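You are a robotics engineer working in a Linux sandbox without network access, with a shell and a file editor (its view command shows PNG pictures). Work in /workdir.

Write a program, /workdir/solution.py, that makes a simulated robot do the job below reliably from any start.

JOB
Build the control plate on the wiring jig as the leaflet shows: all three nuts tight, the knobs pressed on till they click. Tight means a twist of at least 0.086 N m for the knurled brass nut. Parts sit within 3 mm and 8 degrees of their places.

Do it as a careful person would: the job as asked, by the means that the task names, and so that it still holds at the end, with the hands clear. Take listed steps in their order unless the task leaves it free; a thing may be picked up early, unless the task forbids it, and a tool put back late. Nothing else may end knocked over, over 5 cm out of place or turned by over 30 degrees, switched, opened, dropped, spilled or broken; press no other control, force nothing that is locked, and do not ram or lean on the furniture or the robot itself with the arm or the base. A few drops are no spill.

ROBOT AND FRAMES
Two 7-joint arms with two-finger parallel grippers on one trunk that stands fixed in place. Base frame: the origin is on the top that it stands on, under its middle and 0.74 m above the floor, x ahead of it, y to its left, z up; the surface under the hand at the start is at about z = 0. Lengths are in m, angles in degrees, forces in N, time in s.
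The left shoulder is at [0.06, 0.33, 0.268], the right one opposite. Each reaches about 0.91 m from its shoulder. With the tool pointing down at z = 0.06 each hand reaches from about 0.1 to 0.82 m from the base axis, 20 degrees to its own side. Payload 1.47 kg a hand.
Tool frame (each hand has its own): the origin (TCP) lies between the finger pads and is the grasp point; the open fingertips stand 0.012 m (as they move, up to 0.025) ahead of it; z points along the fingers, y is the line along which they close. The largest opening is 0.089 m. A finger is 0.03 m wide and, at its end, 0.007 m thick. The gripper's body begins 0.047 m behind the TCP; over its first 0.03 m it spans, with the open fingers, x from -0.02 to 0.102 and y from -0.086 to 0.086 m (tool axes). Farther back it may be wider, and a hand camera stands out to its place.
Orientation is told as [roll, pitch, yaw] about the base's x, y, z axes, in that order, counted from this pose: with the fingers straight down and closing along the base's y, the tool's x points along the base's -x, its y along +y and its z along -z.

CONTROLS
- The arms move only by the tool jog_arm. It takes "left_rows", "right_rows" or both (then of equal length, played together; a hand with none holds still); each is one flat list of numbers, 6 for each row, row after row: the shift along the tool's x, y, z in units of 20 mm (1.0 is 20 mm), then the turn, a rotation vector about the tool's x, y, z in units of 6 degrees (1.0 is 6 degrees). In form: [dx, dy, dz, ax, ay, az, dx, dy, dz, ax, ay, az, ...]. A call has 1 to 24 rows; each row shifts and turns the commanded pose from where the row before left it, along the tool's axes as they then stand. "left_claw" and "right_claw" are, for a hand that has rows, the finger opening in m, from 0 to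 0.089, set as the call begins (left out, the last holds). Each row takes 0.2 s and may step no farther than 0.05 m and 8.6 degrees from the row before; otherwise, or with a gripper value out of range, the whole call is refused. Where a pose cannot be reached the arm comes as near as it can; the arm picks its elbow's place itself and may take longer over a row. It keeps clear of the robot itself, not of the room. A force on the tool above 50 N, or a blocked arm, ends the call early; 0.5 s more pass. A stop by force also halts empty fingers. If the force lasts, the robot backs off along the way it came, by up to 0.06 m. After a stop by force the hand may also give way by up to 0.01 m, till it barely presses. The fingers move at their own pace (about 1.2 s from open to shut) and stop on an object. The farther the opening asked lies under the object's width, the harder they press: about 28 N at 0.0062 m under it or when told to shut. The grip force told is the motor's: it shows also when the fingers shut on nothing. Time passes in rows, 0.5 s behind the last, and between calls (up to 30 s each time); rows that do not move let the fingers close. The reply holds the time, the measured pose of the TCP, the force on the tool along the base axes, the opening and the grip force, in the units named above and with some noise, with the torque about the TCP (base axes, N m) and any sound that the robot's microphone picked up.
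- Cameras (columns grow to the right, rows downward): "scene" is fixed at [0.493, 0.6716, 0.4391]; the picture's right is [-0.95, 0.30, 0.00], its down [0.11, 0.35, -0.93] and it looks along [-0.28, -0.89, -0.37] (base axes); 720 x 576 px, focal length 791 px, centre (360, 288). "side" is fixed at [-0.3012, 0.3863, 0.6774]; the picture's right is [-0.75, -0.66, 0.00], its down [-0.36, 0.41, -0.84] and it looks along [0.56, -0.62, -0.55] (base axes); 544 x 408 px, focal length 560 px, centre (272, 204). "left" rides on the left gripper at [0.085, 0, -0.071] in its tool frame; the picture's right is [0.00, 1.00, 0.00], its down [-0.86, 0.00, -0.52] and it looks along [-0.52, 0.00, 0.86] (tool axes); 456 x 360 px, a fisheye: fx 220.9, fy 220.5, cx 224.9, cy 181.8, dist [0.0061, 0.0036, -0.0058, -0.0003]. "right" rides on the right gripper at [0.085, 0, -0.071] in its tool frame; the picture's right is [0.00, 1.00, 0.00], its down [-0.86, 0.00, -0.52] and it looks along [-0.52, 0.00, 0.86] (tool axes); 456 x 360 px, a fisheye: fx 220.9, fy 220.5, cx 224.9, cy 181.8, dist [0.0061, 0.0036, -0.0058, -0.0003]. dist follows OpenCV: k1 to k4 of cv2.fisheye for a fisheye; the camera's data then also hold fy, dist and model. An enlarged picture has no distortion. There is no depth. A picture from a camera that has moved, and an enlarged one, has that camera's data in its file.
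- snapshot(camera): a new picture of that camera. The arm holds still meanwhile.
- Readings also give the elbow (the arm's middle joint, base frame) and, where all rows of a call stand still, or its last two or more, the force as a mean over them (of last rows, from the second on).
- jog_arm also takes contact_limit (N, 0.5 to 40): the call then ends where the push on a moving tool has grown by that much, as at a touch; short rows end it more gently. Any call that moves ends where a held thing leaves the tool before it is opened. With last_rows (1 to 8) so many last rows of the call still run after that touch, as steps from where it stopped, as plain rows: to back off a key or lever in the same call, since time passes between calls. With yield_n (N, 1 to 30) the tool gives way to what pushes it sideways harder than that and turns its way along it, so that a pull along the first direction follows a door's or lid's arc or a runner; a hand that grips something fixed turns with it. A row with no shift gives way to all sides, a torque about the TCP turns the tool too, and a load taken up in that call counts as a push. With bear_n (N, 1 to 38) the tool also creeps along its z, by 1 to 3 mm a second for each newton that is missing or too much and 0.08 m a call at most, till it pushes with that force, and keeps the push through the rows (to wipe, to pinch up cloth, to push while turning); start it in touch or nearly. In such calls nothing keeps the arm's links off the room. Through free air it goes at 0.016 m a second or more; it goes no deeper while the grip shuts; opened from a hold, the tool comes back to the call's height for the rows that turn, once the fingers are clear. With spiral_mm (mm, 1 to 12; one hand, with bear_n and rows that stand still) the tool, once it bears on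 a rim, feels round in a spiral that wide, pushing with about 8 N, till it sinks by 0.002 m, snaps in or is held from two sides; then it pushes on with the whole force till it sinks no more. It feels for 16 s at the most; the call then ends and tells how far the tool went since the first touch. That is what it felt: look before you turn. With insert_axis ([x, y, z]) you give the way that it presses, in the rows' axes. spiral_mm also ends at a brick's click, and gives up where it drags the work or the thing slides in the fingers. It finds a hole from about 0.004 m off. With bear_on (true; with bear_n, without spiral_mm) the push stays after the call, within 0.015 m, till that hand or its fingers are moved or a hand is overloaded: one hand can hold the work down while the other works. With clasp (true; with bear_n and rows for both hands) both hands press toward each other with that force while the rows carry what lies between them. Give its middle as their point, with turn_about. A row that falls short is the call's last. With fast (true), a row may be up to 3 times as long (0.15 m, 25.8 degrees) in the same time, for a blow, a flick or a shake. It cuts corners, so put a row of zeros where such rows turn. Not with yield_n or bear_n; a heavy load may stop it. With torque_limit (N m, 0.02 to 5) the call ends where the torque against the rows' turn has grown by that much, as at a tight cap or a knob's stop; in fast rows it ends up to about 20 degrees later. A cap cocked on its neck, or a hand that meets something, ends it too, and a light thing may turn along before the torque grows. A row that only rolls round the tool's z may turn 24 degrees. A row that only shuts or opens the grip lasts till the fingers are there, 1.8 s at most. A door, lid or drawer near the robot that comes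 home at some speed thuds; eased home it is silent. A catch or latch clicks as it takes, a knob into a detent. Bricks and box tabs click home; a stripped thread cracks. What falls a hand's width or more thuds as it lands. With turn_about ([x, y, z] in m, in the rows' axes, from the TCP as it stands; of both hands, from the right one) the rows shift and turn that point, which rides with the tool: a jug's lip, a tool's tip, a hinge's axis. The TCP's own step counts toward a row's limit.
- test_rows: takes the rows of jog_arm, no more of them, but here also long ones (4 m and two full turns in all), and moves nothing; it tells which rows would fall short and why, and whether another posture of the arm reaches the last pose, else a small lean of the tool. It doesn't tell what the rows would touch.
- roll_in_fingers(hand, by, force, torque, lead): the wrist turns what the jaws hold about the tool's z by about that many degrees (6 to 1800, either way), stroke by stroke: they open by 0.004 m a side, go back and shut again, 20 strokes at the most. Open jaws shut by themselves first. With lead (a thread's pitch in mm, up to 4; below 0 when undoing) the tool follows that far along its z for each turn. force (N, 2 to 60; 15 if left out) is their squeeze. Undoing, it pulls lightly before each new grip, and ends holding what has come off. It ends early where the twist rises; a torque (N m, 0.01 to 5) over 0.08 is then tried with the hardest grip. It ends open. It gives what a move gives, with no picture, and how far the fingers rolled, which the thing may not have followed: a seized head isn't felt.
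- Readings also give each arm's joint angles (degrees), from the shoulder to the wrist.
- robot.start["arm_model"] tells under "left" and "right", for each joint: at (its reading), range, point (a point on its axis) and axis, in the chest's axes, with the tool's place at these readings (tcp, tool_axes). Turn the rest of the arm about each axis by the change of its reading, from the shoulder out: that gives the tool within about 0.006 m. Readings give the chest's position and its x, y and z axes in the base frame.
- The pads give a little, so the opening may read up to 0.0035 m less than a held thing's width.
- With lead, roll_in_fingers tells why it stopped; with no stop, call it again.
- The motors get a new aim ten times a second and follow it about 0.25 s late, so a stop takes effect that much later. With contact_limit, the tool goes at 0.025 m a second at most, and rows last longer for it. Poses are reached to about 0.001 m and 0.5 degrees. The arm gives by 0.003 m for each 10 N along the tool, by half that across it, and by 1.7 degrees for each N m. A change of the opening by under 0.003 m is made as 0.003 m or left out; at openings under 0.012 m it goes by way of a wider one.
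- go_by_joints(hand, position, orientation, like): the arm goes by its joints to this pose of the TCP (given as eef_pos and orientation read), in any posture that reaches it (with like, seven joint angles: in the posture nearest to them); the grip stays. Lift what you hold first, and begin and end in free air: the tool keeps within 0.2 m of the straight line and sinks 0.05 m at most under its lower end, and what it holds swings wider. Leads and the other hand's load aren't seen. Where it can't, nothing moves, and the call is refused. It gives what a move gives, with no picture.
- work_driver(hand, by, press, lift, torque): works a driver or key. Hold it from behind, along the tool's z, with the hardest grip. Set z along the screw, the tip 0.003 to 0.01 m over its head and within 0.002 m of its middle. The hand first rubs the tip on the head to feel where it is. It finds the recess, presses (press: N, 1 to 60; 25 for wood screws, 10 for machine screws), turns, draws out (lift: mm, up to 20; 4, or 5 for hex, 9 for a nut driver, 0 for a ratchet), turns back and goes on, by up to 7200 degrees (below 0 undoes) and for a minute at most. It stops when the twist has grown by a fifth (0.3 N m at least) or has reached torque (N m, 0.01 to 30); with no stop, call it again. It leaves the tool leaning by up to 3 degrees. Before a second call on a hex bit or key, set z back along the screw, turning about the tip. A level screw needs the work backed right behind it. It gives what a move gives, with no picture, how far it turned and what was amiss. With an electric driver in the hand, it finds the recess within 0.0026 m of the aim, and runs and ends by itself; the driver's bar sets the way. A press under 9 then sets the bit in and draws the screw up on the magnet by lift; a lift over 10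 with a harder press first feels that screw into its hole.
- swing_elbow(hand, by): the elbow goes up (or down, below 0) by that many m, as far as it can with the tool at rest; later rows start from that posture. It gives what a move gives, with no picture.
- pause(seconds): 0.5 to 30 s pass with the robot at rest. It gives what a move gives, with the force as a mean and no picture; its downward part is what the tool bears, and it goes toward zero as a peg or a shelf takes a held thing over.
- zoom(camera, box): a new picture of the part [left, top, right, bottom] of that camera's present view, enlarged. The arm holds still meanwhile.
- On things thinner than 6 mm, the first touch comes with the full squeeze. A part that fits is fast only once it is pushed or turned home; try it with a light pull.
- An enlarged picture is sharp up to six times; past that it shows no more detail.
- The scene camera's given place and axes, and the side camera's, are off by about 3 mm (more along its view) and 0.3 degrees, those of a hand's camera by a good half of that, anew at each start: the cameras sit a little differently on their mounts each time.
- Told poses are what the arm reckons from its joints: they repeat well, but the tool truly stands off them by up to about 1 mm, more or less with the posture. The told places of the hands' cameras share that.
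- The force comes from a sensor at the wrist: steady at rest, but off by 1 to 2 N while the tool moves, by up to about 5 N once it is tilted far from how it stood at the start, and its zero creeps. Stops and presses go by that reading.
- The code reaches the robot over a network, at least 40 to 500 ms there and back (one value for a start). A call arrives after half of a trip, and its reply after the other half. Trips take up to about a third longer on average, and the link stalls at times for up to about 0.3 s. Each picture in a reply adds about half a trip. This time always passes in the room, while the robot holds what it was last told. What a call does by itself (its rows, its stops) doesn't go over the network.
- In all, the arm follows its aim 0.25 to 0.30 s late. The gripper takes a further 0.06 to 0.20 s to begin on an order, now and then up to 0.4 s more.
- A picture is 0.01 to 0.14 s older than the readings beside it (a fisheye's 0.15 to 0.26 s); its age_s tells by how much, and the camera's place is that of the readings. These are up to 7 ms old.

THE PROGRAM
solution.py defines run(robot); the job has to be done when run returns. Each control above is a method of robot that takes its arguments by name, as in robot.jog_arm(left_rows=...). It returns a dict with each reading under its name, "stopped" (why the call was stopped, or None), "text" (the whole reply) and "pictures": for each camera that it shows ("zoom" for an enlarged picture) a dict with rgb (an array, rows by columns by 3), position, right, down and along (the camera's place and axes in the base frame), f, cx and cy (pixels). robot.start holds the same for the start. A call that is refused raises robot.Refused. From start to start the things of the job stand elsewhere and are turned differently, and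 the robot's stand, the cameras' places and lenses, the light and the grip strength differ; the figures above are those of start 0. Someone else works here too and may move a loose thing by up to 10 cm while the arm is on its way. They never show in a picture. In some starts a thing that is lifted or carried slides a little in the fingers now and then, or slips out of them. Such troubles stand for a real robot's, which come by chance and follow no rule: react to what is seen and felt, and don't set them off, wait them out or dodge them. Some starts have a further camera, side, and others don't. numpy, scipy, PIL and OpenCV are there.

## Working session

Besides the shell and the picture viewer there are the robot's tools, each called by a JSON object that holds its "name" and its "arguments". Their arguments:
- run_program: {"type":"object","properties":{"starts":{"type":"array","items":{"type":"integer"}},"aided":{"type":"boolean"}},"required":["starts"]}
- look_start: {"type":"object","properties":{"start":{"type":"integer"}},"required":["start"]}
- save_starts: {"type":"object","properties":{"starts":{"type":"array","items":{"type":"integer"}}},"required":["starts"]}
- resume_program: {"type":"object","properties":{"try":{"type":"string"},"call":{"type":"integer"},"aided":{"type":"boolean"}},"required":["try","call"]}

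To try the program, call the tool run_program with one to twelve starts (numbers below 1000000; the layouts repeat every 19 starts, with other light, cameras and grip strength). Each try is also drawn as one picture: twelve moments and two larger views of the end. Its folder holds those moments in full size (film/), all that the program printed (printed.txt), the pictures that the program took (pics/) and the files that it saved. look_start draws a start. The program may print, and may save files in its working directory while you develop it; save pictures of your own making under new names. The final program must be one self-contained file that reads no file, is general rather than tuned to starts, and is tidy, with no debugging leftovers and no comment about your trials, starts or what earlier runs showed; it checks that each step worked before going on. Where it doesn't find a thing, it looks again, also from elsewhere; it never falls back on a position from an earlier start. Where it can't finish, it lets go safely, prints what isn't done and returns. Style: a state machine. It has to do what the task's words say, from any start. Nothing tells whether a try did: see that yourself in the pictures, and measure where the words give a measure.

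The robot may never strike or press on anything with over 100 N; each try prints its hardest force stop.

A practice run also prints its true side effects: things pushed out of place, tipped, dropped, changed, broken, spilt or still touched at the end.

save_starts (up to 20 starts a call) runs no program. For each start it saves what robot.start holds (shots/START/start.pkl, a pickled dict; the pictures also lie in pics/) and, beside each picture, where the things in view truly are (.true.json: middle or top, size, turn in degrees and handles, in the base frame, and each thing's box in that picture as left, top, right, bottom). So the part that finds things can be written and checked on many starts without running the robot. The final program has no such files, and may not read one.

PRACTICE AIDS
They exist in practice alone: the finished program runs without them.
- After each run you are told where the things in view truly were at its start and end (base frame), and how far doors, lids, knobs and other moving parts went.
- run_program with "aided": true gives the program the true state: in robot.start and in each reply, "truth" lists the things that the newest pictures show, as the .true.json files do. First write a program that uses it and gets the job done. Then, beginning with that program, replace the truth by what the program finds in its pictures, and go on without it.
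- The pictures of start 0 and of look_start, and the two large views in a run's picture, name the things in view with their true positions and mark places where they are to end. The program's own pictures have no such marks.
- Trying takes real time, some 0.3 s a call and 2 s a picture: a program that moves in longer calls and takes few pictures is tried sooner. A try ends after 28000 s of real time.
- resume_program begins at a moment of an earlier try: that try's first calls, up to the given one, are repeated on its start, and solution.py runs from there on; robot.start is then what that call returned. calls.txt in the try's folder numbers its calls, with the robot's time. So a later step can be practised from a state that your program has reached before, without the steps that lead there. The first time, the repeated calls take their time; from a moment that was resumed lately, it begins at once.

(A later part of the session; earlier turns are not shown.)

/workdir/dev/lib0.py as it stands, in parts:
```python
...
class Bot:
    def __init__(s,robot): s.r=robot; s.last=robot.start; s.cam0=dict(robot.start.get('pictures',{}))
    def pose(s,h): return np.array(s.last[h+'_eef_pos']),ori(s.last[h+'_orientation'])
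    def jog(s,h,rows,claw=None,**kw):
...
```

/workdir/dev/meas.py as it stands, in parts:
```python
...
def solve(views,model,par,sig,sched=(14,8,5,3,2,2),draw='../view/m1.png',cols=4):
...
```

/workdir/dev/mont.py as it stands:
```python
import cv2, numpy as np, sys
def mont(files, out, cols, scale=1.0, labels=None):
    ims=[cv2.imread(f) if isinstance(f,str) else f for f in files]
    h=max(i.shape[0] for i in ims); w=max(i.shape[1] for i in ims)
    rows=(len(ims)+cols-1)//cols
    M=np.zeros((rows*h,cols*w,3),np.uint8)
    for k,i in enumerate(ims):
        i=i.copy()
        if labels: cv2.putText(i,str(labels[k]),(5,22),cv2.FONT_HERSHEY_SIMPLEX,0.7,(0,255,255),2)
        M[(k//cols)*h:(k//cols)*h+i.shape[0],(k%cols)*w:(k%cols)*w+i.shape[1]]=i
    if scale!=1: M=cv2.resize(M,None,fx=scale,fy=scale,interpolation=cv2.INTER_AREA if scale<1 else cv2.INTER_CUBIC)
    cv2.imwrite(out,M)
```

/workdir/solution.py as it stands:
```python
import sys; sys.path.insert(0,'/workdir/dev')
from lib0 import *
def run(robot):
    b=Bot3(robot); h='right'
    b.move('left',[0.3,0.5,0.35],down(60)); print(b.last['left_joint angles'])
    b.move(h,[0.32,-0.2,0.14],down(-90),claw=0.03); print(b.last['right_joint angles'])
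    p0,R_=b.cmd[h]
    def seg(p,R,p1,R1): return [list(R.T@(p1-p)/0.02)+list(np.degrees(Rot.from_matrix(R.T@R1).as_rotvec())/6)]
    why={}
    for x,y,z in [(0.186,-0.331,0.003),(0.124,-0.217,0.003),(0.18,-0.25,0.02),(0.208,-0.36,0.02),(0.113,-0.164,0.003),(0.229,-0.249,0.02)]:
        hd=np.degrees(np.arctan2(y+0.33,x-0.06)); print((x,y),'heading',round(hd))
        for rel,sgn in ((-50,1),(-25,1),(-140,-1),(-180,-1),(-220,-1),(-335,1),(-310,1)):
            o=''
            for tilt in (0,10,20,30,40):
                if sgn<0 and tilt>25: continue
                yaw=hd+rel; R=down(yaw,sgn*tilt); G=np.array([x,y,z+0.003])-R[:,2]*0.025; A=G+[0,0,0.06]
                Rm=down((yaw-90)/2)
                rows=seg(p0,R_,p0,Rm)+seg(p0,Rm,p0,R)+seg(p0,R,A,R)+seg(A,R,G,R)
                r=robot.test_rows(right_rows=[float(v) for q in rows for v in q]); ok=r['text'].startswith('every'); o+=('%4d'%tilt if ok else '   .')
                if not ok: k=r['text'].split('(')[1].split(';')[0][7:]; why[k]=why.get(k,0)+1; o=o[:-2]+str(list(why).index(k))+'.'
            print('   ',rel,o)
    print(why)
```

```bash
mkdir -p /workdir/src && cd /workdir && cat > src/10_head.py <<'E'
"""Builds the control plate on the wiring jig: pots, plate, nuts, knobs.

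The left hand does the assembly and finds everything with its own camera; the
right hand only fetches what the left cannot reach.  Lengths are in mm, angles
in degrees, forces in N, all in the base frame unless a name says otherwise.
"""
from dataclasses import dataclass, field, replace
from itertools import product

import cv2
import numpy as np
from scipy.spatial.transform import Rotation

UP = np.array([0.0, 0.0, 1.0])


class Trouble(Exception):
    """A step did not work out; the state machine decides what comes next."""


def turn(axis, degrees):
    return Rotation.from_euler(axis, degrees, degrees=True).as_matrix()


def swivel(vector):
    """The rotation matrix of a rotation vector in radians."""
    return Rotation.from_rotvec(vector).as_matrix()


def bearing(vector):
    return float(np.degrees(np.arctan2(vector[1], vector[0])))


def level(degrees):
    """The level unit vector with this bearing."""
    return np.array([np.cos(np.radians(degrees)), np.sin(np.radians(degrees)), 0.0])


def wrap(degrees, period=360.0):
    return (degrees + period / 2) % period - period / 2


def apart(a, b):
    """The distance of two points, seen from above."""
    return float(np.hypot(a[0] - b[0], a[1] - b[1]))


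def at_height(point, z):
    return np.array([point[0], point[1], z], float)

E
cat > src/20_arm.py <<'E'

# ------------------------------------------------------------------ the arms

SHOULDER = {"left": np.array([60.0, 330.0, 268.0]), "right": np.array([60.0, -330.0, 268.0])}
FINGERS_DOWN = np.diag([-1.0, 1.0, -1.0])
CAMERA_PLACE = np.array([85.0, 0.0, -71.0])
CAMERA_AXES = np.array([[0.0, 1.0, 0.0], [-0.8553, 0.0, -0.5183], [-0.5183, 0.0, 0.8553]])
TIP = 25.4                      # how far the fingertips stand ahead of the TCP when nearly shut


def tip_ahead(opening):
    return float(np.interp(opening, [0, 10, 20, 30, 40, 60, 89], [24.7, 25.3, 25.5, 25.1, 24.5, 21.5, 12.4]))


@dataclass
class Pose:
    """A TCP pose with level jaws: the yaw, then a tilt about the closing line."""
    p: np.ndarray
    yaw: float
    tilt: float = 0.0

    @property
    def R(self):
        return turn("z", self.yaw) @ turn("y", self.tilt) @ FINGERS_DOWN

    def shifted(self, by):
        return replace(self, p=self.p + by)

    def at_height(self, z):
        return replace(self, p=at_height(self.p, z))

    @staticmethod
    def placing(tool_point, point, yaw, tilt=0.0):
        """The pose that puts a point given in tool axes at a point of the room."""
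        pose = Pose(np.asarray(point, float), yaw, tilt)
        return pose.shifted(-pose.R @ tool_point)


class Arm:
    """One arm with its gripper and camera; it keeps track of the commanded pose."""

    def __init__(self, robot, name, readings):
        self.robot, self.name, self.readings = robot, name, readings
        self.shoulder = SHOULDER[name]
        self.lens = robot.start["pictures"][name]
        self.mount = np.zeros(6)    # camera's error: shift (mm) and turn (rad) in its own axes
        self.resync()

    def read(self, what):
        return np.array(self.readings[f"{self.name}_{what}"], float)

    @property
    def p(self):
        return 1000 * self.read("eef_pos")

    @property
    def R(self):
        return turn("xyz", self.read("orientation")) @ FINGERS_DOWN

    @property
    def opening(self):
        return 1000 * float(self.read("width"))

    @property
    def pose(self):
        """The commanded pose, its yaw counted the way that the wrist is wound."""
        p, R = self.aim
        yaw = bearing(R[:, 1]) - 90
        wrist = self.read("joint angles")[6] * (1 if self.name == "left" else -1)
        wound = bearing(p - self.shoulder) + 180 + wrist
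        tilt = np.degrees(np.arctan2(R[2, 0], -R[2, 2]))
        return Pose(p.copy(), wound + wrap(yaw - wound), float(tilt))

    def resync(self):
        self.aim = (self.p, self.R)

    def call(self, control, **arguments):
        """Runs a control that moves this arm; returns the reply."""
        reply = getattr(self.robot, control)(**arguments)
        self.readings.update(reply)
        return reply

    def winding(self, pose):
        """The pose's yaw from the arm's heading; the wrist allows 5 to 355."""
        return (pose.yaw - bearing(pose.p - self.shoulder)) % 360

    def rows(self, poses, step, turn_step):
        """Rows through the poses, turning the way that the wrist allows."""
        rows, last, (p, R) = [], self.pose, self.aim
        for pose in poses:
            yaw = bearing(pose.p - self.shoulder) + self.winding(pose)
            angle = np.hypot(yaw - last.yaw, pose.tilt - last.tilt)
            count = int(np.ceil(max(np.linalg.norm(pose.p - last.p) / step, angle / turn_step, 1)))
            for k in np.arange(1, count + 1) / count:
                on = Pose(last.p + k * (pose.p - last.p), last.yaw + k * (yaw - last.yaw),
                          last.tilt + k * (pose.tilt - last.tilt))
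                spin = Rotation.from_matrix(R.T @ on.R).as_rotvec(degrees=True)
                rows.append(np.r_[R.T @ (on.p - p) / 20, spin / 6])
                p, R = on.p, on.R
            last = replace(pose, yaw=yaw)
        return rows

    def reaches(self, *poses):
        """Whether the arm can go through these poses, clear of the robot itself."""
        rows = self.rows(poses, 400, 60)
        try:
            reply = self.robot.test_rows(**{f"{self.name}_rows": np.ravel(rows).tolist()})
        except self.robot.Refused:
            return False
        return reply["text"].startswith("every row is in reach")

    def jog(self, rows, opening=None, **options):
        """Plays rows; returns why they were stopped, or None."""
        if opening is not None:
            options[f"{self.name}_claw"] = opening / 1000
        for first in range(0, len(rows), 24):
            part = rows[first:first + 24]
            reply = self.call("jog_arm", **{f"{self.name}_rows": np.ravel(part).tolist()}, **options)
            p, R = self.aim
            for row in part:
                p, R = p + 20 * R @ row[:3], R @ swivel(np.radians(6 * row[3:]))
            self.aim = (p, R)
            twist = Rotation.from_matrix(R.T @ self.R).magnitude()
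            if reply["stopped"] or np.linalg.norm(p - self.p) > 5 or twist > np.radians(2):
                self.resync()
                return reply["stopped"] or "fell short"
        return None

    def move(self, *poses, step=40.0, opening=None):
        """Goes through the poses in free air."""
        stop = self.jog(self.rows(poses, step, 7.5) + [np.zeros(6)], opening)
        if stop:
            raise Trouble(f"the {self.name} arm was stopped: {stop}")

    def grip(self, opening):
        self.jog([np.zeros(6)], opening)

    def look(self, points):
        """An enlarged picture that takes in these points of the room."""
        q = (np.asarray(points, float) - self.p - self.R @ CAMERA_PLACE) @ self.R @ CAMERA_AXES.T
        off_axis = np.maximum(np.hypot(q[:, 0], q[:, 1]), 1e-9)
        angle = np.arctan2(off_axis, q[:, 2])
        radius = angle * (1 + np.polyval(np.r_[self.lens["dist"][::-1], 0], angle ** 2))
        pixels = [self.lens["cx"], self.lens["cy"]] + self.lens["f"] * q[:, :2] * (radius / off_axis)[:, None]
        size = np.array(self.lens["rgb"].shape[1::-1], float)
        half = np.clip(np.ptp(pixels, axis=0).max() / 2, size[0] / 12, size[1] / 2)
        middle = np.clip((pixels.min(0) + pixels.max(0)) / 2, half, size - half)
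        reply = self.robot.zoom(camera=self.name, box=np.r_[middle - half, middle + half].tolist())
        return Picture(reply["pictures"]["zoom"], self)

E
cat > src/30_picture.py <<'E'

# ------------------------------------------------------------------ pictures

class Picture:
    """A pinhole picture from a hand's camera."""

    def __init__(self, shot, arm):
        self.rgb, self.arm = shot["rgb"], arm
        self.f, self.centre = shot["f"], np.array([shot["cx"], shot["cy"]]) - 0.5
        self.told_eye = 1000 * np.array(shot["position"])
        self.told_axes = np.array([shot["right"], shot["down"], shot["along"]])
        self.opening = arm.opening
E
cat > build.sh <<'E'
#!/bin/sh
# usage: build.sh [experiment file appended at the end]
cd /workdir; cat src/*.py $1 > solution.py; python3 -m py_compile solution.py
E
chmod +x build.sh; mkdir -p exp; cat > exp/e1.py <<'E'

def run(robot):
    rd=dict(robot.start); L=Arm(robot,'left',rd); R=Arm(robot,'right',rd)
    def st(a): print(a.name,a.p.round(),a.read('joint angles'),a.read('elbow'),rd['clock'])
    def park(a):
        a.move(Pose(at_height(a.shoulder+[300,0,0],420),90)); st(a)
        a.call('swing_elbow',hand=a.name,by=0.3); st(a)
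        a.move(Pose(at_height(a.shoulder+[70,0,0],560),90)); st(a)
    park(R)
    for y in (200,-80,-360):
        po=Pose.placing(CAMERA_PLACE,[270,np.clip(y,-150,130),450],0,12)
        print(L.reaches(po)); L.move(po,opening=0); st(L)
        for x in (130,420):
            L.look([[x+a,y+b,0] for a in(-165,165) for b in(-165,165)])
    park(L)
E
./build.sh exp/e1.py
```

```text
(no output)
```

{"name": "run_program", "arguments": {"starts": [0]}}

```text
start 0: the program ran to its end; ended at 21 s after 18 calls; force stops 0; side effects: none; picture: runs/011_start0/film.png
truly, at the start (base frame, m): control pot middle [0.162, -0.144, 0.017], turned 150.0 degrees; control pot middle [0.438, 0.035, 0.017], turned 178.0 degrees; control pot middle [0.362, 0.151, 0.017], turned 81.0 degrees; control plate middle [0.387, -0.115, 0.015], turned -85.0 degrees; knurled brass nut middle [0.18, -0.25, 0.024], turned 91.0 degrees; black dome knob middle [0.416, -0.124, 0.009], turned -134.0 degrees; knurled brass nut middle [0.229, -0.249, 0.024], turned 91.0 degrees; black dome knob middle [0.46, -0.348, 0.009], turned -23.0 degrees; knurled brass nut middle [0.279, -0.249, 0.024], turned 91.0 degrees; black dome knob middle [0.18, -0.089, 0.009], turned 29.0 degrees; control plate leaflet middle [0.603, -0.174, 0.133], turned -88.0 degrees; plate rest middle [0.387, -0.115, 0.007], turned -85.0 degrees; knob board middle [0.23, -0.277, 0.013], turned -89.0 degrees; pole piece middle [0.394, 0.296, 0.021], turned -90.0 degrees; pole piece middle [0.362, 0.296, 0.021], turned -90.0 degrees; pole piece middle [0.33, 0.296, 0.021], turned -90.0 degrees
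truly, at the end (base frame, m): control pot middle [0.162, -0.144, 0.017], turned 150.0 degrees; control pot middle [0.438, 0.035, 0.017], turned 178.0 degrees; control pot middle [0.362, 0.151, 0.017], turned 81.0 degrees; control plate middle [0.387, -0.115, 0.015], turned -85.0 degrees; knurled brass nut middle [0.18, -0.25, 0.024], turned 91.0 degrees; black dome knob middle [0.416, -0.124, 0.009], turned -134.0 degrees; knurled brass nut middle [0.229, -0.249, 0.024], turned 91.0 degrees; black dome knob middle [0.46, -0.348, 0.009], turned -23.0 degrees; knurled brass nut middle [0.279, -0.249, 0.024], turned 91.0 degrees; black dome knob middle [0.18, -0.089, 0.009], turned 29.0 degrees
right [ 360. -330.  420.] [-43.1 -36.7  25.9 113.   15.4 100.4  70.9] [-0.0241 -0.22    0.5309] 3.2
right [ 360. -330.  420.] [ -8.6 -31.2   5.5 113.6   2.8  97.4  86.4] [-0.0449 -0.309   0.5459] 4.7
right [ 129. -330.  560.] [ -7.5 -48.2   1.   90.9   1.1 137.1  83.9] [-0.1223 -0.3048  0.5031] 7.0
True
left [338. 130. 362.] [  27.3  -17.5    3.1  111.3    7.1   96.2 -149.6] [0.0248 0.3449 0.563 ] 9.2
True
left [339. -81. 362.] [  37.4   11.2   16.    80.8    6.5   95.6 -126.4] [0.1361 0.254  0.546 ] 11.8
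True
left [ 338. -150.  362.] [  43.4   25.4   18.2   61.7    2.6   99.9 -119.2] [0.173  0.2009 0.5109] 13.8
left [360. 330. 420.] [ 12.1 -31.6  -7.7 113.7  -4.   97.4 -85.3] [-0.0453  0.36    0.545 ] 17.7
left [360. 330. 420.] [ 12.1 -31.6  -7.7 113.7  -4.   97.4 -85.3] [-0.0453  0.36    0.545 ] 18.7
left [130. 330. 560.] [ 10.3 -48.1  -1.4  90.9  -1.5 137.1 -81.5] [-0.12    0.364   0.5029] 21.0
```

```bash
cd /workdir; ls runs/011_start0/pics; cat runs/011_start0/pics/*zoom.json | head -40 | tr -d ' \n'; python3 -c "
import sys,glob;sys.path.insert(0,'dev')
from mont import mont
mont(sorted(glob.glob('runs/011_start0/pics/*zoom.png')),'view/m1.png',3,0.9)"
```

```text
000_left.json
000_left.png
000_right.json
000_right.png
000_scene.json
000_scene.png
000_side.json
000_side.png
007_zoom.json
007_zoom.png
008_zoom.json
008_zoom.png
011_zoom.json
011_zoom.png
012_zoom.json
012_zoom.png
016_zoom.json
016_zoom.png
017_zoom.json
017_zoom.png
{"position":[0.2697,0.1304,0.4485],"right":[-0.0005,1.0,-0.0036],"down":[0.9433,0.0016,0.3318],"along":[0.3318,-0.0032,-0.9433],"f":418.2,"cx":134.2,"cy":508.3,"age_s":0.192}{"position":[0.2697,0.1302,0.4485],"right":[-0.0003,1.0,-0.0031],"down":[0.9434,0.0013,0.3316],"along":[0.3316,-0.0028,-0.9434],"f":562.5,"cx":129.7,"cy":261.6,"age_s":0.203}{"position":[0.2707,-0.0803,0.4489],"right":[-0.0008,1.0,0.0008],"down":[0.9439,0.0004,0.3304],"along":[0.3304,0.001,-0.9439],"f":441.5,"cx":227.9,"cy":504.7,"age_s":0.189}{"position":[0.2706,-0.0802,0.4489],"right":[-0.0007,1.0,0.0004],"down":[0.9438,0.0005,0.3306],"along":[0.3306,0.0007,-0.9438],"f":570.8,"cx":227.8,"cy":258.4,"age_s":0.199}{"position":[0.2704,-0.1499,0.448],"right":[-0.0003,1.0,0.0004],"down":[0.9438,0.0001,0.3305],"along":[0.3305,0.0004,-0.9438],"f":331.6,"cx":462.3,"cy":497.2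,"age_s":0.199}{"position":[0.2705,-0.1498,0.448],"right":[-0.0005,1.0,0.0001],"down":[0.9437,0.0004,0.3306],"along":[0.3306,0.0002,-0.9437],"f":536.4,"cx":496.6,"cy":263.4,"age_s":0.177}
```

View /workdir/view/m1.png

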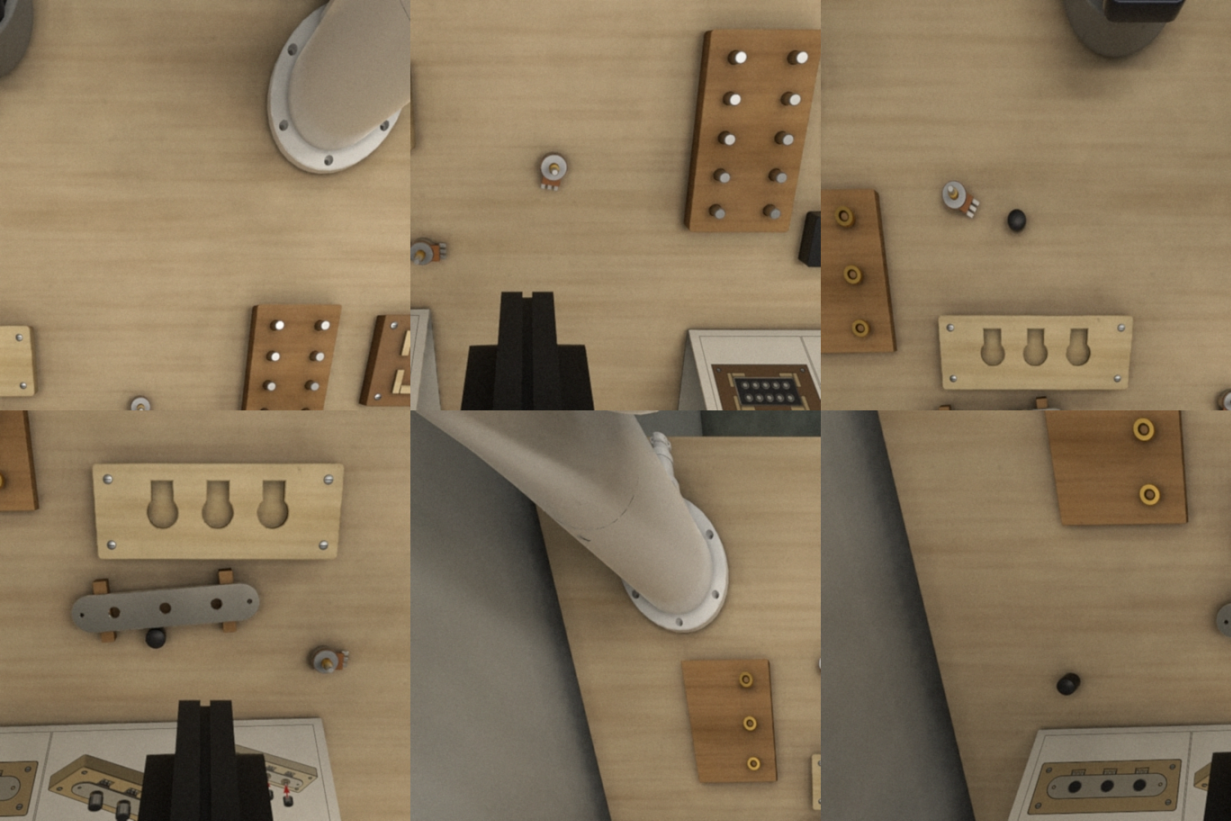

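```bash
cd /workdir
cat > src/25_shapes.py <<'E'

# ------------------------------------------------------------------ the parts' shapes

PITCH = 45.0                    # from pocket to pocket, and from hole to hole
JIG_TOP, POCKET_FLOOR = 22.0, 14.0
POT_FACE, BUSHING_TOP, SHAFT_TOP = 13.7, 23.5, 33.5     # above the pot's bottom
PLATE_THICK, REST_TOP = 2.3, 14.1
NUT_HEIGHT, NUT_ON_PEG, BOARD_TOP = 6.0, 21.0, 14.0
KNOB_RADIUS, KNOB_HEIGHT = 9.35, 18.0


def ring(radius, z, centre=(0, 0), arc=(0, 360), count=32):
    """Points on a level circle, each with its tangent."""
    a = np.radians(arc[0] + (np.arange(count) + 0.5) * (arc[1] - arc[0]) / count)
    c, s = np.cos(a), np.sin(a)
    return np.c_[centre[0] + radius * c, centre[1] + radius * s, z + 0 * a, -s, c, 0 * a]


def line(a, b, count=8):
    a, b = np.array(a, float), np.array(b, float)
    along = (np.arange(count)[:, None] + 0.5) / count
    return np.c_[a + along * (b - a), np.tile((b - a) / np.linalg.norm(b - a), (count, 1))]


def enters_box(start, way, low, high):
    """Whether each ray passes through the box."""
    way = np.where(abs(way) < 1e-9, 1e-9, way)
    t0, t1 = (np.array(low) - start) / way, (np.array(high) - start) / way
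    return np.maximum(np.minimum(t0, t1).max(1), 0) < np.maximum(t0, t1).min(1)


def enters_cylinder(start, way, radius, bottom, top):
    rise = np.where(abs(way[:, 2]) < 1e-9, 1e-9, way[:, 2])
    t0, t1 = (bottom - start[:, 2]) / rise, (top - start[:, 2]) / rise
    first, last = np.maximum(np.minimum(t0, t1), 0), np.maximum(t0, t1)
    nearest = -(start[:, :2] * way[:, :2]).sum(1) / np.maximum((way[:, :2] ** 2).sum(1), 1e-9)
    closest = start[:, :2] + np.clip(nearest, first, last)[:, None] * way[:, :2]
    return (first < last) & (np.hypot(*closest.T) < radius)


@dataclass
class Shape:
    """The edges of a part in its own axes, and the solids that may hide them."""
    edges: list
    cylinders: list = field(default_factory=list)       # radius, bottom, top, about the z axis
    boxes: list = field(default_factory=list)           # low corner, high corner

    def outline(self, eye):
        """The edge points and tangents that are seen from the eye."""
        edges = list(self.edges)
        for radius, bottom, top in self.cylinders:
            if top - bottom > 4 and np.hypot(*eye[:2]) > 1.5 * radius:
                for side in (-1, 1):
                    foot = radius * level(bearing(eye) + side * np.degrees(np.arccos(radius / np.hypot(*eye[:2]))))
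                    edges.append(line(at_height(foot, bottom + 1), at_height(foot, top - 1), 6))
        edges = np.concatenate(edges)
        seen = ~self.hides(edges[:, :3], eye)
        return edges[seen, :3], edges[seen, 3:]

    def hides(self, points, eye, skin=0.15):
        hidden = np.zeros(len(points), bool)
        for radius, bottom, top in self.cylinders:
            hidden |= enters_cylinder(points, eye - points, radius - skin, bottom + skin, top - skin)
        for low, high in self.boxes:
            hidden |= enters_box(points, eye - points, np.add(low, skin), np.subtract(high, skin))
        return hidden


def jig_shape():
    """The origin lies on the top, in the middle pocket; the slots point along x."""
    edges = []
    for y in (-PITCH, 0, PITCH):
        edges += [ring(12.6, -0.7, (0, y), (47, 313), 24), line([24.9, y - 7.6, -0.7], [24.9, y + 7.6, -0.7], 5)]
        edges += [line([10.5, y + side, -0.7], [24, y + side, -0.7], 4) for side in (-8.65, 8.65)]
    for side in (-1, 1):
        edges += [line([38 * side, -92, 0], [38 * side, 92, 0], 24),
                  line([-32, 99.5 * side, 0], [32, 99.5 * side, 0], 10)]
        edges += [ring(3.6, 0.3, (26 * side, y), count=10) for y in (-88, 88)]
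    return Shape(edges)


def pot_shape(lugs=True):
    """The origin lies in the middle of the bottom; the lugs point along x."""
    edges = [ring(12.0, 0.2), ring(12.2, 10.0), ring(12.2, 11.5), ring(11.2, POT_FACE),
             ring(4.5, POT_FACE, count=12), ring(4.5, BUSHING_TOP, count=12), ring(2.3, SHAFT_TOP, count=10)]
    cylinders = [(12.0, 0, 10), (12.2, 10, 11.5), (11.2, 11.5, POT_FACE),
                 (4.5, POT_FACE, BUSHING_TOP), (3.0, BUSHING_TOP, SHAFT_TOP - 0.6)]
    if not lugs:
        return Shape(edges, cylinders)
    edges += [line([10.5, y, 11.5], [16.5, y, 11.5], 5) for y in (-8, 8)] + [line([16.5, -8, 11.5], [16.5, 8, 11.5])]
    for y in (-6, 0, 6):
        edges.append(line([22, y - 1.75, 5.3], [22, y + 1.75, 5.3], 3))
        edges += [line([17, y + side, 5.3], [22, y + side, 5.3], 3) for side in (-1.75, 1.75)]
    return Shape(edges, cylinders, [([0, -8, 10], [16.5, 8, 11.5])])


def plate_shape():
    """The origin lies under the middle hole; the plate's length runs along y."""
    z = PLATE_THICK
    edges = [ring(5.0, z, (0, y), count=16) for y in (-PITCH, 0, PITCH)]
    for side in (-1, 1):
        edges += [ring(1.9, z, (0, 74 * side), count=6), ring(17, z, (0, 66 * side), (90 - 90 * side, 90 + 90 * side), 14),
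                  line([17 * side, -66, z], [17 * side, 66, z], 30)]
    return Shape(edges, boxes=[([-17, -66, 0], [17, 66, z])])


JIG, POT, POT_BODY, PLATE = jig_shape(), pot_shape(), pot_shape(lugs=False), plate_shape()
NUT = Shape([ring(7.9, NUT_HEIGHT), ring(4.77, NUT_HEIGHT, count=24), ring(8.0, 0)], [(7.9, 0, NUT_HEIGHT)])
KNOB = Shape([ring(8.8, 15.7), ring(KNOB_RADIUS, 0.2)], [(KNOB_RADIUS, 0, 15.0)])


@dataclass
class Body:
    """A shape at a place."""
    shape: Shape
    p: np.ndarray
    R: np.ndarray = field(default_factory=lambda: np.eye(3))

    @property
    def yaw(self):
        return bearing(self.R[:, 0])

    @property
    def lean(self):
        return float(np.degrees(np.arccos(np.clip(self.R[2, 2], -1, 1))))

    def point(self, own):
        return self.p + np.asarray(own, float) @ self.R.T

    def own(self, point):
        return (np.asarray(point, float) - self.p) @ self.R

E
cat > src/30_picture.py <<'E'

# ------------------------------------------------------------------ pictures

class Picture:
    """A pinhole picture from a hand's camera, and the fitting of shapes to its edges."""

    def __init__(self, shot, arm):
        self.rgb, self.arm, self.opening = shot["rgb"], arm, arm.opening
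        self.f, self.centre = shot["f"], np.array([shot["cx"], shot["cy"]]) - 0.5
        self.told_eye = 1000 * np.array(shot["position"])
        self.told_axes = np.array([shot["right"], shot["down"], shot["along"]])
        self.tool_axes = self.told_axes.T @ CAMERA_AXES
        self.tcp = self.told_eye - self.tool_axes @ CAMERA_PLACE
        self.size = np.array(self.rgb.shape[1::-1])
        logs = np.log(cv2.GaussianBlur(self.rgb.astype(np.float32), (0, 0), 1.0) + 25)
        self.slopes = cv2.Sobel(logs, -1, 1, 0) / 8, cv2.Sobel(logs, -1, 0, 1) / 8

    @property
    def eye(self):
        return self.told_eye + self.arm.mount[:3] @ self.told_axes

    @property
    def axes(self):
        return swivel(self.arm.mount[3:]) @ self.told_axes

    def project(self, points):
        q = (points - self.eye) @ self.axes.T
        return self.centre + self.f * q[..., :2] / np.maximum(q[..., 2:], 1.0)

    def pixels_per_mm(self, point):
        return self.f / float((point - self.eye) @ self.axes[2])

    def shows(self, points):
        """Whether the points lie in the picture and are not behind the fingers."""
        pixels = self.project(points)
        shown = ((pixels > 3) & (pixels < self.size - 4)).all(1)
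        start, eye = (points - self.tcp) @ self.tool_axes, (self.eye - self.tcp) @ self.tool_axes
        inner, tip = self.opening / 2 - 0.3, tip_ahead(self.opening) + 0.7
        for side in (-1, 1):
            for thick, end in ((9.5, tip), (14, tip - 20), (36, tip - 42)):
                y = sorted([side * inner, side * (inner + thick)])
                shown &= ~enters_box(start, eye - start, [-16, y[0], -60], [16, y[1], end])
        return shown

    def outline(self, body, others=()):
        """The body's visible edge points, their pixels and the edges' normals in the picture."""
        points, tangents = body.shape.outline(body.own(self.eye))
        points, tangents = body.point(points), tangents @ body.R.T
        seen = self.shows(points)
        for other in others:
            seen &= ~other.shape.hides(other.own(points), other.own(self.eye), skin=-0.5)
        points, pixels = points[seen], self.project(points[seen])
        along = self.project(points + 0.1 * tangents[seen]) - pixels
        along /= np.maximum(np.linalg.norm(along, axis=1, keepdims=True), 1e-9)
        return points, pixels, along[:, ::-1] * [-1, 1]

    def sample(self, image, pixels, mode=cv2.INTER_LINEAR):
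        return cv2.remap(image, np.ascontiguousarray(pixels, np.float32), None, mode)

    def colours(self, points):
        """The median colour at those of the points that the picture shows, or None."""
        points = points[self.shows(points)]
        return np.median(self.sample(self.rgb, self.project(points)[None])[0], axis=0) if len(points) else None

    def edges_near(self, pixels, normals, reach):
        """For each pixel, the offset of the likeliest edge along its normal, and its clearness."""
        steps = np.arange(-reach - 0.5, reach + 0.6, 0.5)
        track = pixels[:, None] + steps[None, :, None] * normals[:, None]
        across = sum(self.sample(self.slopes[k], track, cv2.INTER_CUBIC) * normals[:, k, None, None] for k in (0, 1))
        across = np.linalg.norm(across, axis=2)
        before, here, after = across[:, :-2], across[:, 1:-1], across[:, 2:]
        peaks = np.where((here >= before) & (here >= after), here, 0)
        best = np.argmax(np.sqrt(peaks) * np.exp(-0.7 * (steps[1:-1] / reach) ** 2), axis=1)
        at = np.arange(len(best)), best
        nudge = 0.25 * (after[at] - before[at]) / np.maximum(2 * here[at] - before[at] - after[at], 1e-6)
        return steps[1:-1][best] + np.clip(nudge, -0.25, 0.25), np.clip((peaks[at] - 0.015) / 0.035, 0, 1)

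    def support(self, body, others=()):
        """The share of the body's visible outline that lies on edges of the picture."""
        points, pixels, normals = self.outline(body, others)
        if len(points) < 12:
            return 0.0
        slack = max(1.0, 0.3 * self.pixels_per_mm(body.p))
        offsets, clearness = self.edges_near(pixels, normals, 2 * slack)
        return float(np.mean(clearness * np.exp(-0.5 * (offsets / slack) ** 2)))

    def edge_maps(self, slack):
        """How clear an edge of each of eight directions is within some pixels of each pixel."""
        gx, gy = self.slopes
        across = [np.linalg.norm(gx * np.cos(a) + gy * np.sin(a), axis=2) for a in np.arange(8) * np.pi / 8]
        disc = cv2.getStructuringElement(cv2.MORPH_ELLIPSE, (2 * int(slack / 2) + 1,) * 2)
        maps = [np.clip((across[k] - across[k - 4] - 0.008) / 0.05, 0, 1).astype(np.float32) for k in range(8)]
        return np.array([cv2.GaussianBlur(cv2.dilate(m, disc), (0, 0), max(slack / 2, 0.6)) for m in maps])

    def search(self, bodies, radius, step=1.0, others=()):
        """The best of these bodies, each tried at level shifts up to the radius, and its score."""
        grid = np.arange(-int(radius / step), int(radius / step) + 1) * step
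        shifts = np.array([[x, y, 0] for x in grid for y in grid if np.hypot(x, y) <= radius])
        maps = self.edge_maps(step * self.pixels_per_mm(bodies[0].p))
        best, best_score = bodies[0], 0.0
        for body in bodies:
            points, _, normals = self.outline(body, others)
            if len(points) < 12:
                continue
            direction = np.round(np.arctan2(normals[:, 1], normals[:, 0]) * 8 / np.pi).astype(int) % 8
            pixels = np.clip(np.round(self.project(points + shifts[:, None])), 0, self.size - 1).astype(int)
            scores = maps[direction, pixels[..., 1], pixels[..., 0]].mean(1)
            if scores.max() > best_score:
                best, best_score = replace(body, p=body.p + shifts[scores.argmax()]), float(scores.max())
        return best, best_score


def fit(pictures, body, doubt, reach=1.5, others=(), mount_doubt=np.zeros(6), axes=np.eye(3)):
    """Draws a body onto the pictures' edges.

    doubt says how far it may be off: three shifts (mm) and three turns (degrees) along the
    given axes.  With mount_doubt, the camera's mount is corrected as well.
    """
    arm = pictures[0].arm
    scale = np.r_[doubt[:3], np.radians(doubt[3:]), mount_doubt[:3], np.radians(mount_doubt[3:])]
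    gone = np.zeros(12)
    for window in np.geomspace(reach, 0.3, 9):
        normal_matrix, pull = np.eye(12), -gone
        for picture in pictures:
            points, pixels, normals = picture.outline(body, others)
            if not len(points):
                continue
            span = max(1.5, window * picture.pixels_per_mm(body.p))
            offsets, clearness = picture.edges_near(pixels, normals, span)
            q = (points - picture.eye) @ picture.axes.T
            by_q = picture.f / q[:, 2:] * np.c_[normals, -(normals * q[:, :2]).sum(1) / q[:, 2]]
            by_point = by_q @ picture.axes
            J = np.c_[by_point @ axes, np.cross(points - body.p, by_point) @ axes, -by_q, np.cross(q, by_q)] * scale
            weight = clearness / (1 + (offsets / (0.35 * span)) ** 2) / 2.0 ** 2
            normal_matrix = normal_matrix + J.T @ (J * weight[:, None])
            pull = pull + J.T @ (weight * offsets)
        change = np.linalg.solve(normal_matrix, pull)
        gone += change
        change *= scale
        body = replace(body, p=body.p + axes @ change[:3], R=swivel(axes @ change[3:6]) @ body.R)
        arm.mount = arm.mount + change[6:]
    return body

E
cat > dev/off.py <<'E'
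"""Offline helpers (development only)."""
import sys,json,glob,cv2,numpy as np,types
sys.path.insert(0,'/workdir'); sys.path.insert(0,'/workdir/dev')
from mont import mont
S=types.ModuleType('S'); sys.modules['S']=S
exec(compile(''.join(open(f).read() for f in sorted(glob.glob('/workdir/src/*.py'))),'src','exec'),S.__dict__)
np.set_printoptions(precision=2,suppress=True,linewidth=160)
class FakeArm:
    def __init__(s,opening=89,mount=None): s.opening=opening; s.mount=np.zeros(6) if mount is None else np.array(mount,float); s.name='left'
def load(f,arm):
    d=json.load(open(f.replace('.png','.json'))); d['rgb']=cv2.imread(f)[...,::-1].copy(); return S.Picture(d,arm)
def draw(pic,*bodies,others=()):
    im=pic.rgb[...,::-1].copy()
    for b in bodies:
        P,u,n=pic.outline(b,others)
        for a in u: cv2.circle(im,(int(a[0]*16),int(a[1]*16)),14,(0,255,0),-1,cv2.LINE_AA,4)
    return im
E
cat > /tmp/t1.py <<'E'
import sys; sys.path.insert(0,'/workdir/dev')
from off import *
import time
arm=FakeArm()
V=[load(f,arm) for f in sorted(glob.glob('/workdir/runs/005_start0/pics/*_zoom.png'))[-16:]]
for v in V: print(v.tcp,round(S.bearing(v.tool_axes[:,1])-90),v.f)
t=time.time()
b,sc=V[0].search([S.Body(S.JIG,np.array([310,-66,22.]),S.turn('z',180+a)) for a in (-2,0,2)],10); print(b.p,b.yaw,sc,time.time()-t)
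b=S.fit(V[:1],b,[3,3,.3,0,0,2]); print(b.p,b.yaw,V[0].support(b),time.time()-t)
b=S.fit(V[::2],b,[3,3,.5,.1,.1,2],reach=4,mount_doubt=np.array([2,2,2,.2,.2,.2])); print(b.p,b.yaw,[round(v.support(b),2) for v in V],time.time()-t, arm.mount[:3]@S.CAMERA_AXES,np.degrees(arm.mount[3:]))
P=[load('/workdir/runs/005_start0/pics/%03d_zoom.png'%i,arm) for i in (48,51,53,56,58,61,63)]
ims=[]
for v in P:
    t=time.time()
    c,s1=v.search([S.Body(S.POT_BODY,np.array([362,151,0.]))],15)
    c,s2=v.search([S.Body(S.POT,c.p,S.turn('z',a)) for a in range(0,360,6)],1)
    c=S.fit([v],c,[2,2,.3,0,0,5]); print(c.p,round(c.yaw,1),round(s1,2),round(s2,2),round(v.support(c),2),round(time.time()-t,2)); ims.append(draw(v,c))
mont(ims+[draw(V[0],b)],'/workdir/view/m1.png',4,.7)
E
python3 /tmp/t1.py
```

```text
[252.76 -63.22  85.65] 7 270.2
[252.86 -63.22  85.65] 7 759.5
[252.86 -63.32  85.65] 7 887.6
[252.86 -63.33  85.66] 7 910.6
[281.47 -60.43  89.08] 7 239.4
[281.38 -60.43  89.1 ] 7 712.7
[281.4  -60.43  89.11] 7 832.3
[281.41 -60.41  89.12] 7 838.6
[290.66 -67.47  86.89] -262 138.7
[290.67 -67.47  86.98] -262 446.6
[290.69 -67.47  86.97] -262 710.7
[290.69 -67.48  86.97] -262 864.8
[297.59 -57.93  85.99] -173 141.4
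[297.69 -57.9   86.  ] -173 633.9
[297.69 -57.89  86.  ] -173 701.7
[297.69 -57.88  86.  ] -173 656.5
[307. -69.  22.] 180.0 0.8295839428901672 0.06776571273803711
[307.12 -68.93  21.85] -179.963036170318 0.7404931207645973 0.07491755485534668
[305.9  -69.62  21.71] 179.98126126082008 [0.82, 0.73, 0.82, 0.63, 0.89, 0.77, 0.91, 0.74, 0.87, 0.61, 0.91, 0.74, 0.8, 0.79, 0.86, 0.67] 0.13669562339782715 [ 2.75 -0.09 -1.83] [-0.02 -0.01 -0.03]
[358.06 152.2   -0.25] -9.3 0.86 0.82 0.83 0.17
[358.09 152.63  -0.38] -9.4 0.85 0.84 0.89 0.14
[358.66 152.26  -0.16] -9.5 0.79 0.79 0.8 0.15
[358.42 152.87  -0.29] -9.5 0.81 0.8 0.84 0.16
[357.73 152.93  -0.27] -9.4 0.77 0.84 0.83 0.16
[357.76 152.89  -0.18] -9.2 0.74 0.74 0.76 0.17
[357.7  152.83  -0.35] -9.3 0.82 0.83 0.89 0.15
```

View /workdir/view/m1.png

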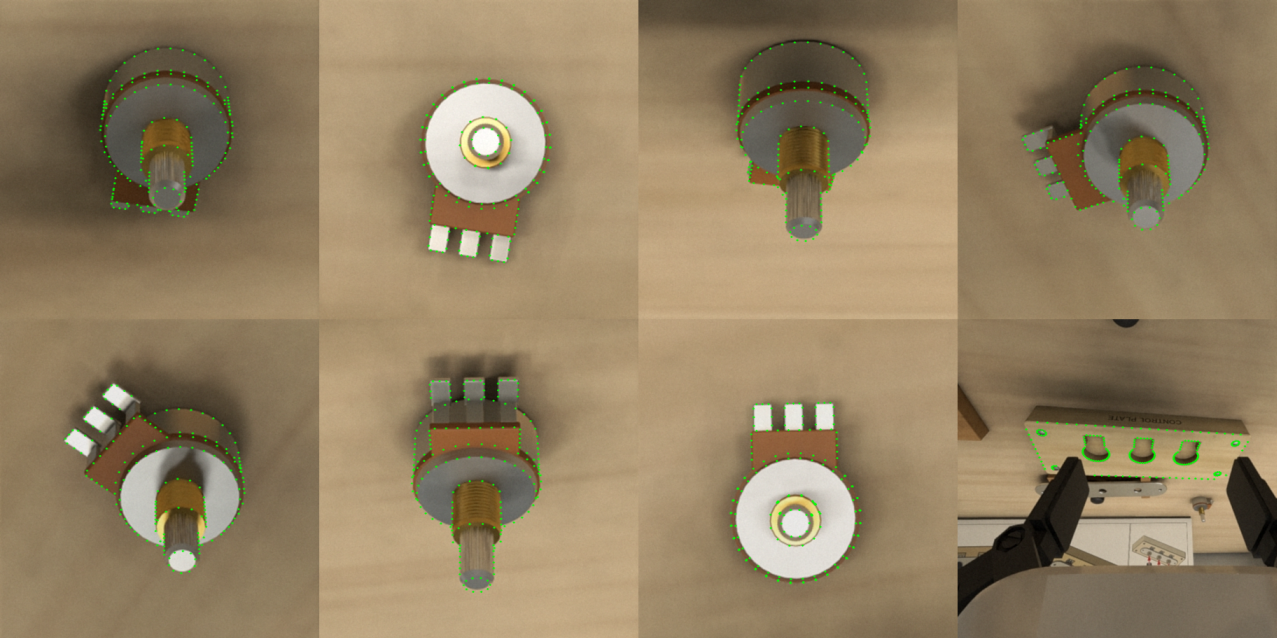

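```bash
cd /workdir && cat >> src/20_arm.py <<'E'
    def look_at(self, point, radius):
        return self.look(np.asarray(point) + radius * np.r_[np.eye(3), -np.eye(3)])

    def settle(self, pose, within=0.3, tries=5):
        """Goes to the pose and trims away what the joints' friction leaves of the way."""
        aim = pose
        for _ in range(tries):
            self.move(aim)
            miss = self.p - pose.p
            if np.hypot(*miss[:2]) < within:
                break
            aim = aim.shifted(-0.6 * miss)

    def feel(self, way, limit=3.0):
        """Goes this way slowly; tells whether it touched something."""
        pose = self.pose
        stop = self.jog(self.rows([pose.shifted(way)], 2.5, 7.5), contact_limit=limit)
        return stop is not None

E
python3 - <<'E'
s=open('/workdir/src/20_arm.py').read()
s=s.replace('''        return Picture(reply["pictures"]["zoom"], self)

    def look_at''','''        return Picture(reply["pictures"]["zoom"], self)

    def look_at''')
open('/workdir/src/20_arm.py','w').write(s)
E
cat > exp/common.py <<'E'

import pickle
np.set_printoptions(precision=2,suppress=True,linewidth=160)
class X:
    def __init__(s,robot):
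        s.robot=robot; s.rd=dict(robot.start)
        if 'left' not in robot.start.get('pictures',{}) or 'arm_model' not in robot.start:
            robot.start['pictures']=pickle.load(open('/workdir/shots/0/start.pkl','rb'))['pictures']
        s.L=Arm(robot,'left',s.rd); s.R=Arm(robot,'right',s.rd)
    def st(s,tag=''):
        a=s.L; print(tag,a.p,'err',a.p-a.aim[0],'F',a.read('force'),'T',a.read('ft_torque').round(3).tolist(),'w',round(a.opening,1),s.rd['left_finger_force'],s.rd['clock'],s.rd['stopped'] or '',*[l for l in s.rd['text'].split('\n') if not l.startswith(('left_','right_','chest','clock','left joints','right joints'))])
    def park(s,a):
        a.move(Pose(at_height(a.shoulder+[300,0,0],420),90)); a.call('swing_elbow',hand=a.name,by=0.3)
        a.move(Pose(at_height(a.shoulder+[70,0,0],560),90))
    def calibrate(s,xy):
        L=s.L; c=at_height(xy,22); V=[]
        for yaw,z in ((0,200),(0,85),(90,85),(180,85),(265,85),(90,200)):
            L.move(Pose(at_height(c,z),yaw).shifted(-level(yaw)*(0 if z<100 else -20)),opening=89)
            V.append(L.look([c+[a,b,0] for a in(-30,30) for b in ((-70,70) if z<100 else (-105,105))]))
            if len(V)==1: b,sc=V[0].search([Body(JIG,c,turn('z',180+a)) for a in (-2,0,2)],12); b=fit(V,b,[3,3,.3,0,0,2])
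        s.jig=fit(V,b,[3,3,.5,.1,.1,2],reach=4,mount_doubt=np.array([2,2,2,.2,.2,.2]))
        print('jig',s.jig.p,s.jig.yaw,[round(v.support(s.jig),2) for v in V],L.mount[:3]@CAMERA_AXES,np.degrees(L.mount[3:]))
        print('each',[(fit([v],s.jig,[2,2,0,0,0,1]).p-s.jig.p)[:2].round(2).tolist() for v in V])
    def held(s,b): return Body(b.shape,(b.p-s.L.p)@s.L.R,s.L.R.T@b.R)
    def out(s,h): return Body(h.shape,s.L.p+s.L.R@h.p,s.L.R@h.R)
    def tilt(s,b): return np.degrees(b.R[:2,2])
    def find_pot(s,xy,r=15):
        v=s.L.look_at(at_height(xy,14),r+26)
        c,s1=v.search([Body(POT_BODY,at_height(xy,0))],r); c,s2=v.search([Body(POT,c.p,turn('z',a)) for a in range(0,360,6)],1)
        c=fit([v],c,[2,2,.3,0,0,5]); print('pot',c.p,round(c.yaw,1),round(s1,2),round(s2,2),round(v.support(c),2)); return c
    def pot(s,xy,k,err=(0,0)):
        L=s.L; L.move(Pose(at_height(L.p,max(L.p[2],110)),L.pose.yaw),Pose(at_height(xy,110),90),opening=18)
        c=s.find_pot(xy); yaw=c.yaw+180; w=L.winding(Pose(c.p,yaw)); yaw+=np.clip(w,20,340)-w
        L.move(Pose(at_height(c.p,85),yaw)); c=s.find_pot(c.p,4)
        L.move(Pose(at_height(c.p,65),yaw)); L.settle(Pose(at_height(c.p,46),yaw)); s.st('over')
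        L.feel(-12*UP); s.st('touch'); L.grip(0); s.st('grip'); h=s.held(c); print('held',h.p)
        L.move(L.pose.at_height(105)); t=s.jig.point([0,PITCH*k,0]); yaw=wrap(yaw+s.jig.yaw-c.yaw)
        L.move(Pose(at_height(t,105),yaw),Pose(at_height(t,70),yaw))
        b=s.out(h); v=L.look_at(b.p+5*UP,32); b=fit([v],b,[2,.5,.5,1,3,5],axes=L.R); h=s.held(b); print('inhand',h.p,s.tilt(b),b.yaw,v.support(b))
        j=fit([v],s.jig,[1,1,0,0,0,.2],others=[b]); print('jig here',j.p-s.jig.p,v.support(j,[b]))
        yaw+=wrap(j.yaw-b.yaw); po=Pose.placing(h.p,j.point([0,PITCH*k,1.5])+[*err,0],yaw); L.settle(po); s.st('above'); print('miss',L.p-po.p)
        L.feel(-14*UP); s.st('down'); z=s.out(h).p[2]; print('bottom z',z)
        if z>15.5:
            L.jog([np.zeros(6)]*3,bear_n=8,spiral_mm=3); L.resync(); s.st('spiral'); print('bottom z',s.out(h).p[2])
        L.grip(18); s.st('open'); L.move(L.pose.at_height(90))
        b=Body(POT,s.jig.point([0,PITCH*k,-8]),s.jig.R); v=L.look_at(b.p+20*UP,30)
        b2=fit([v],b,[1,1,1,4,4,5],others=[Body(Shape([],boxes=[([-38,-100,-22],[38,100,0])]),s.jig.p,s.jig.R)]); print('seated',b2.p-b.p,s.tilt(b2),wrap(b2.yaw-b.yaw),v.support(b2))
E
cat > exp/e2.py <<'E'
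def run(robot):
    x=X(robot); x.park(x.R); x.calibrate([306,-69])
    x.pot([162,-144],-1); x.pot([438,35],0,(1.5,0)); x.pot([362,151],1,(0,1.8))
    print('STATE',x.jig.p.tolist(),x.jig.yaw,x.L.mount.tolist())
E
cat exp/common.py exp/e2.py > /tmp/e.py; ./build.sh /tmp/e.py
```

```text
(no output)
```

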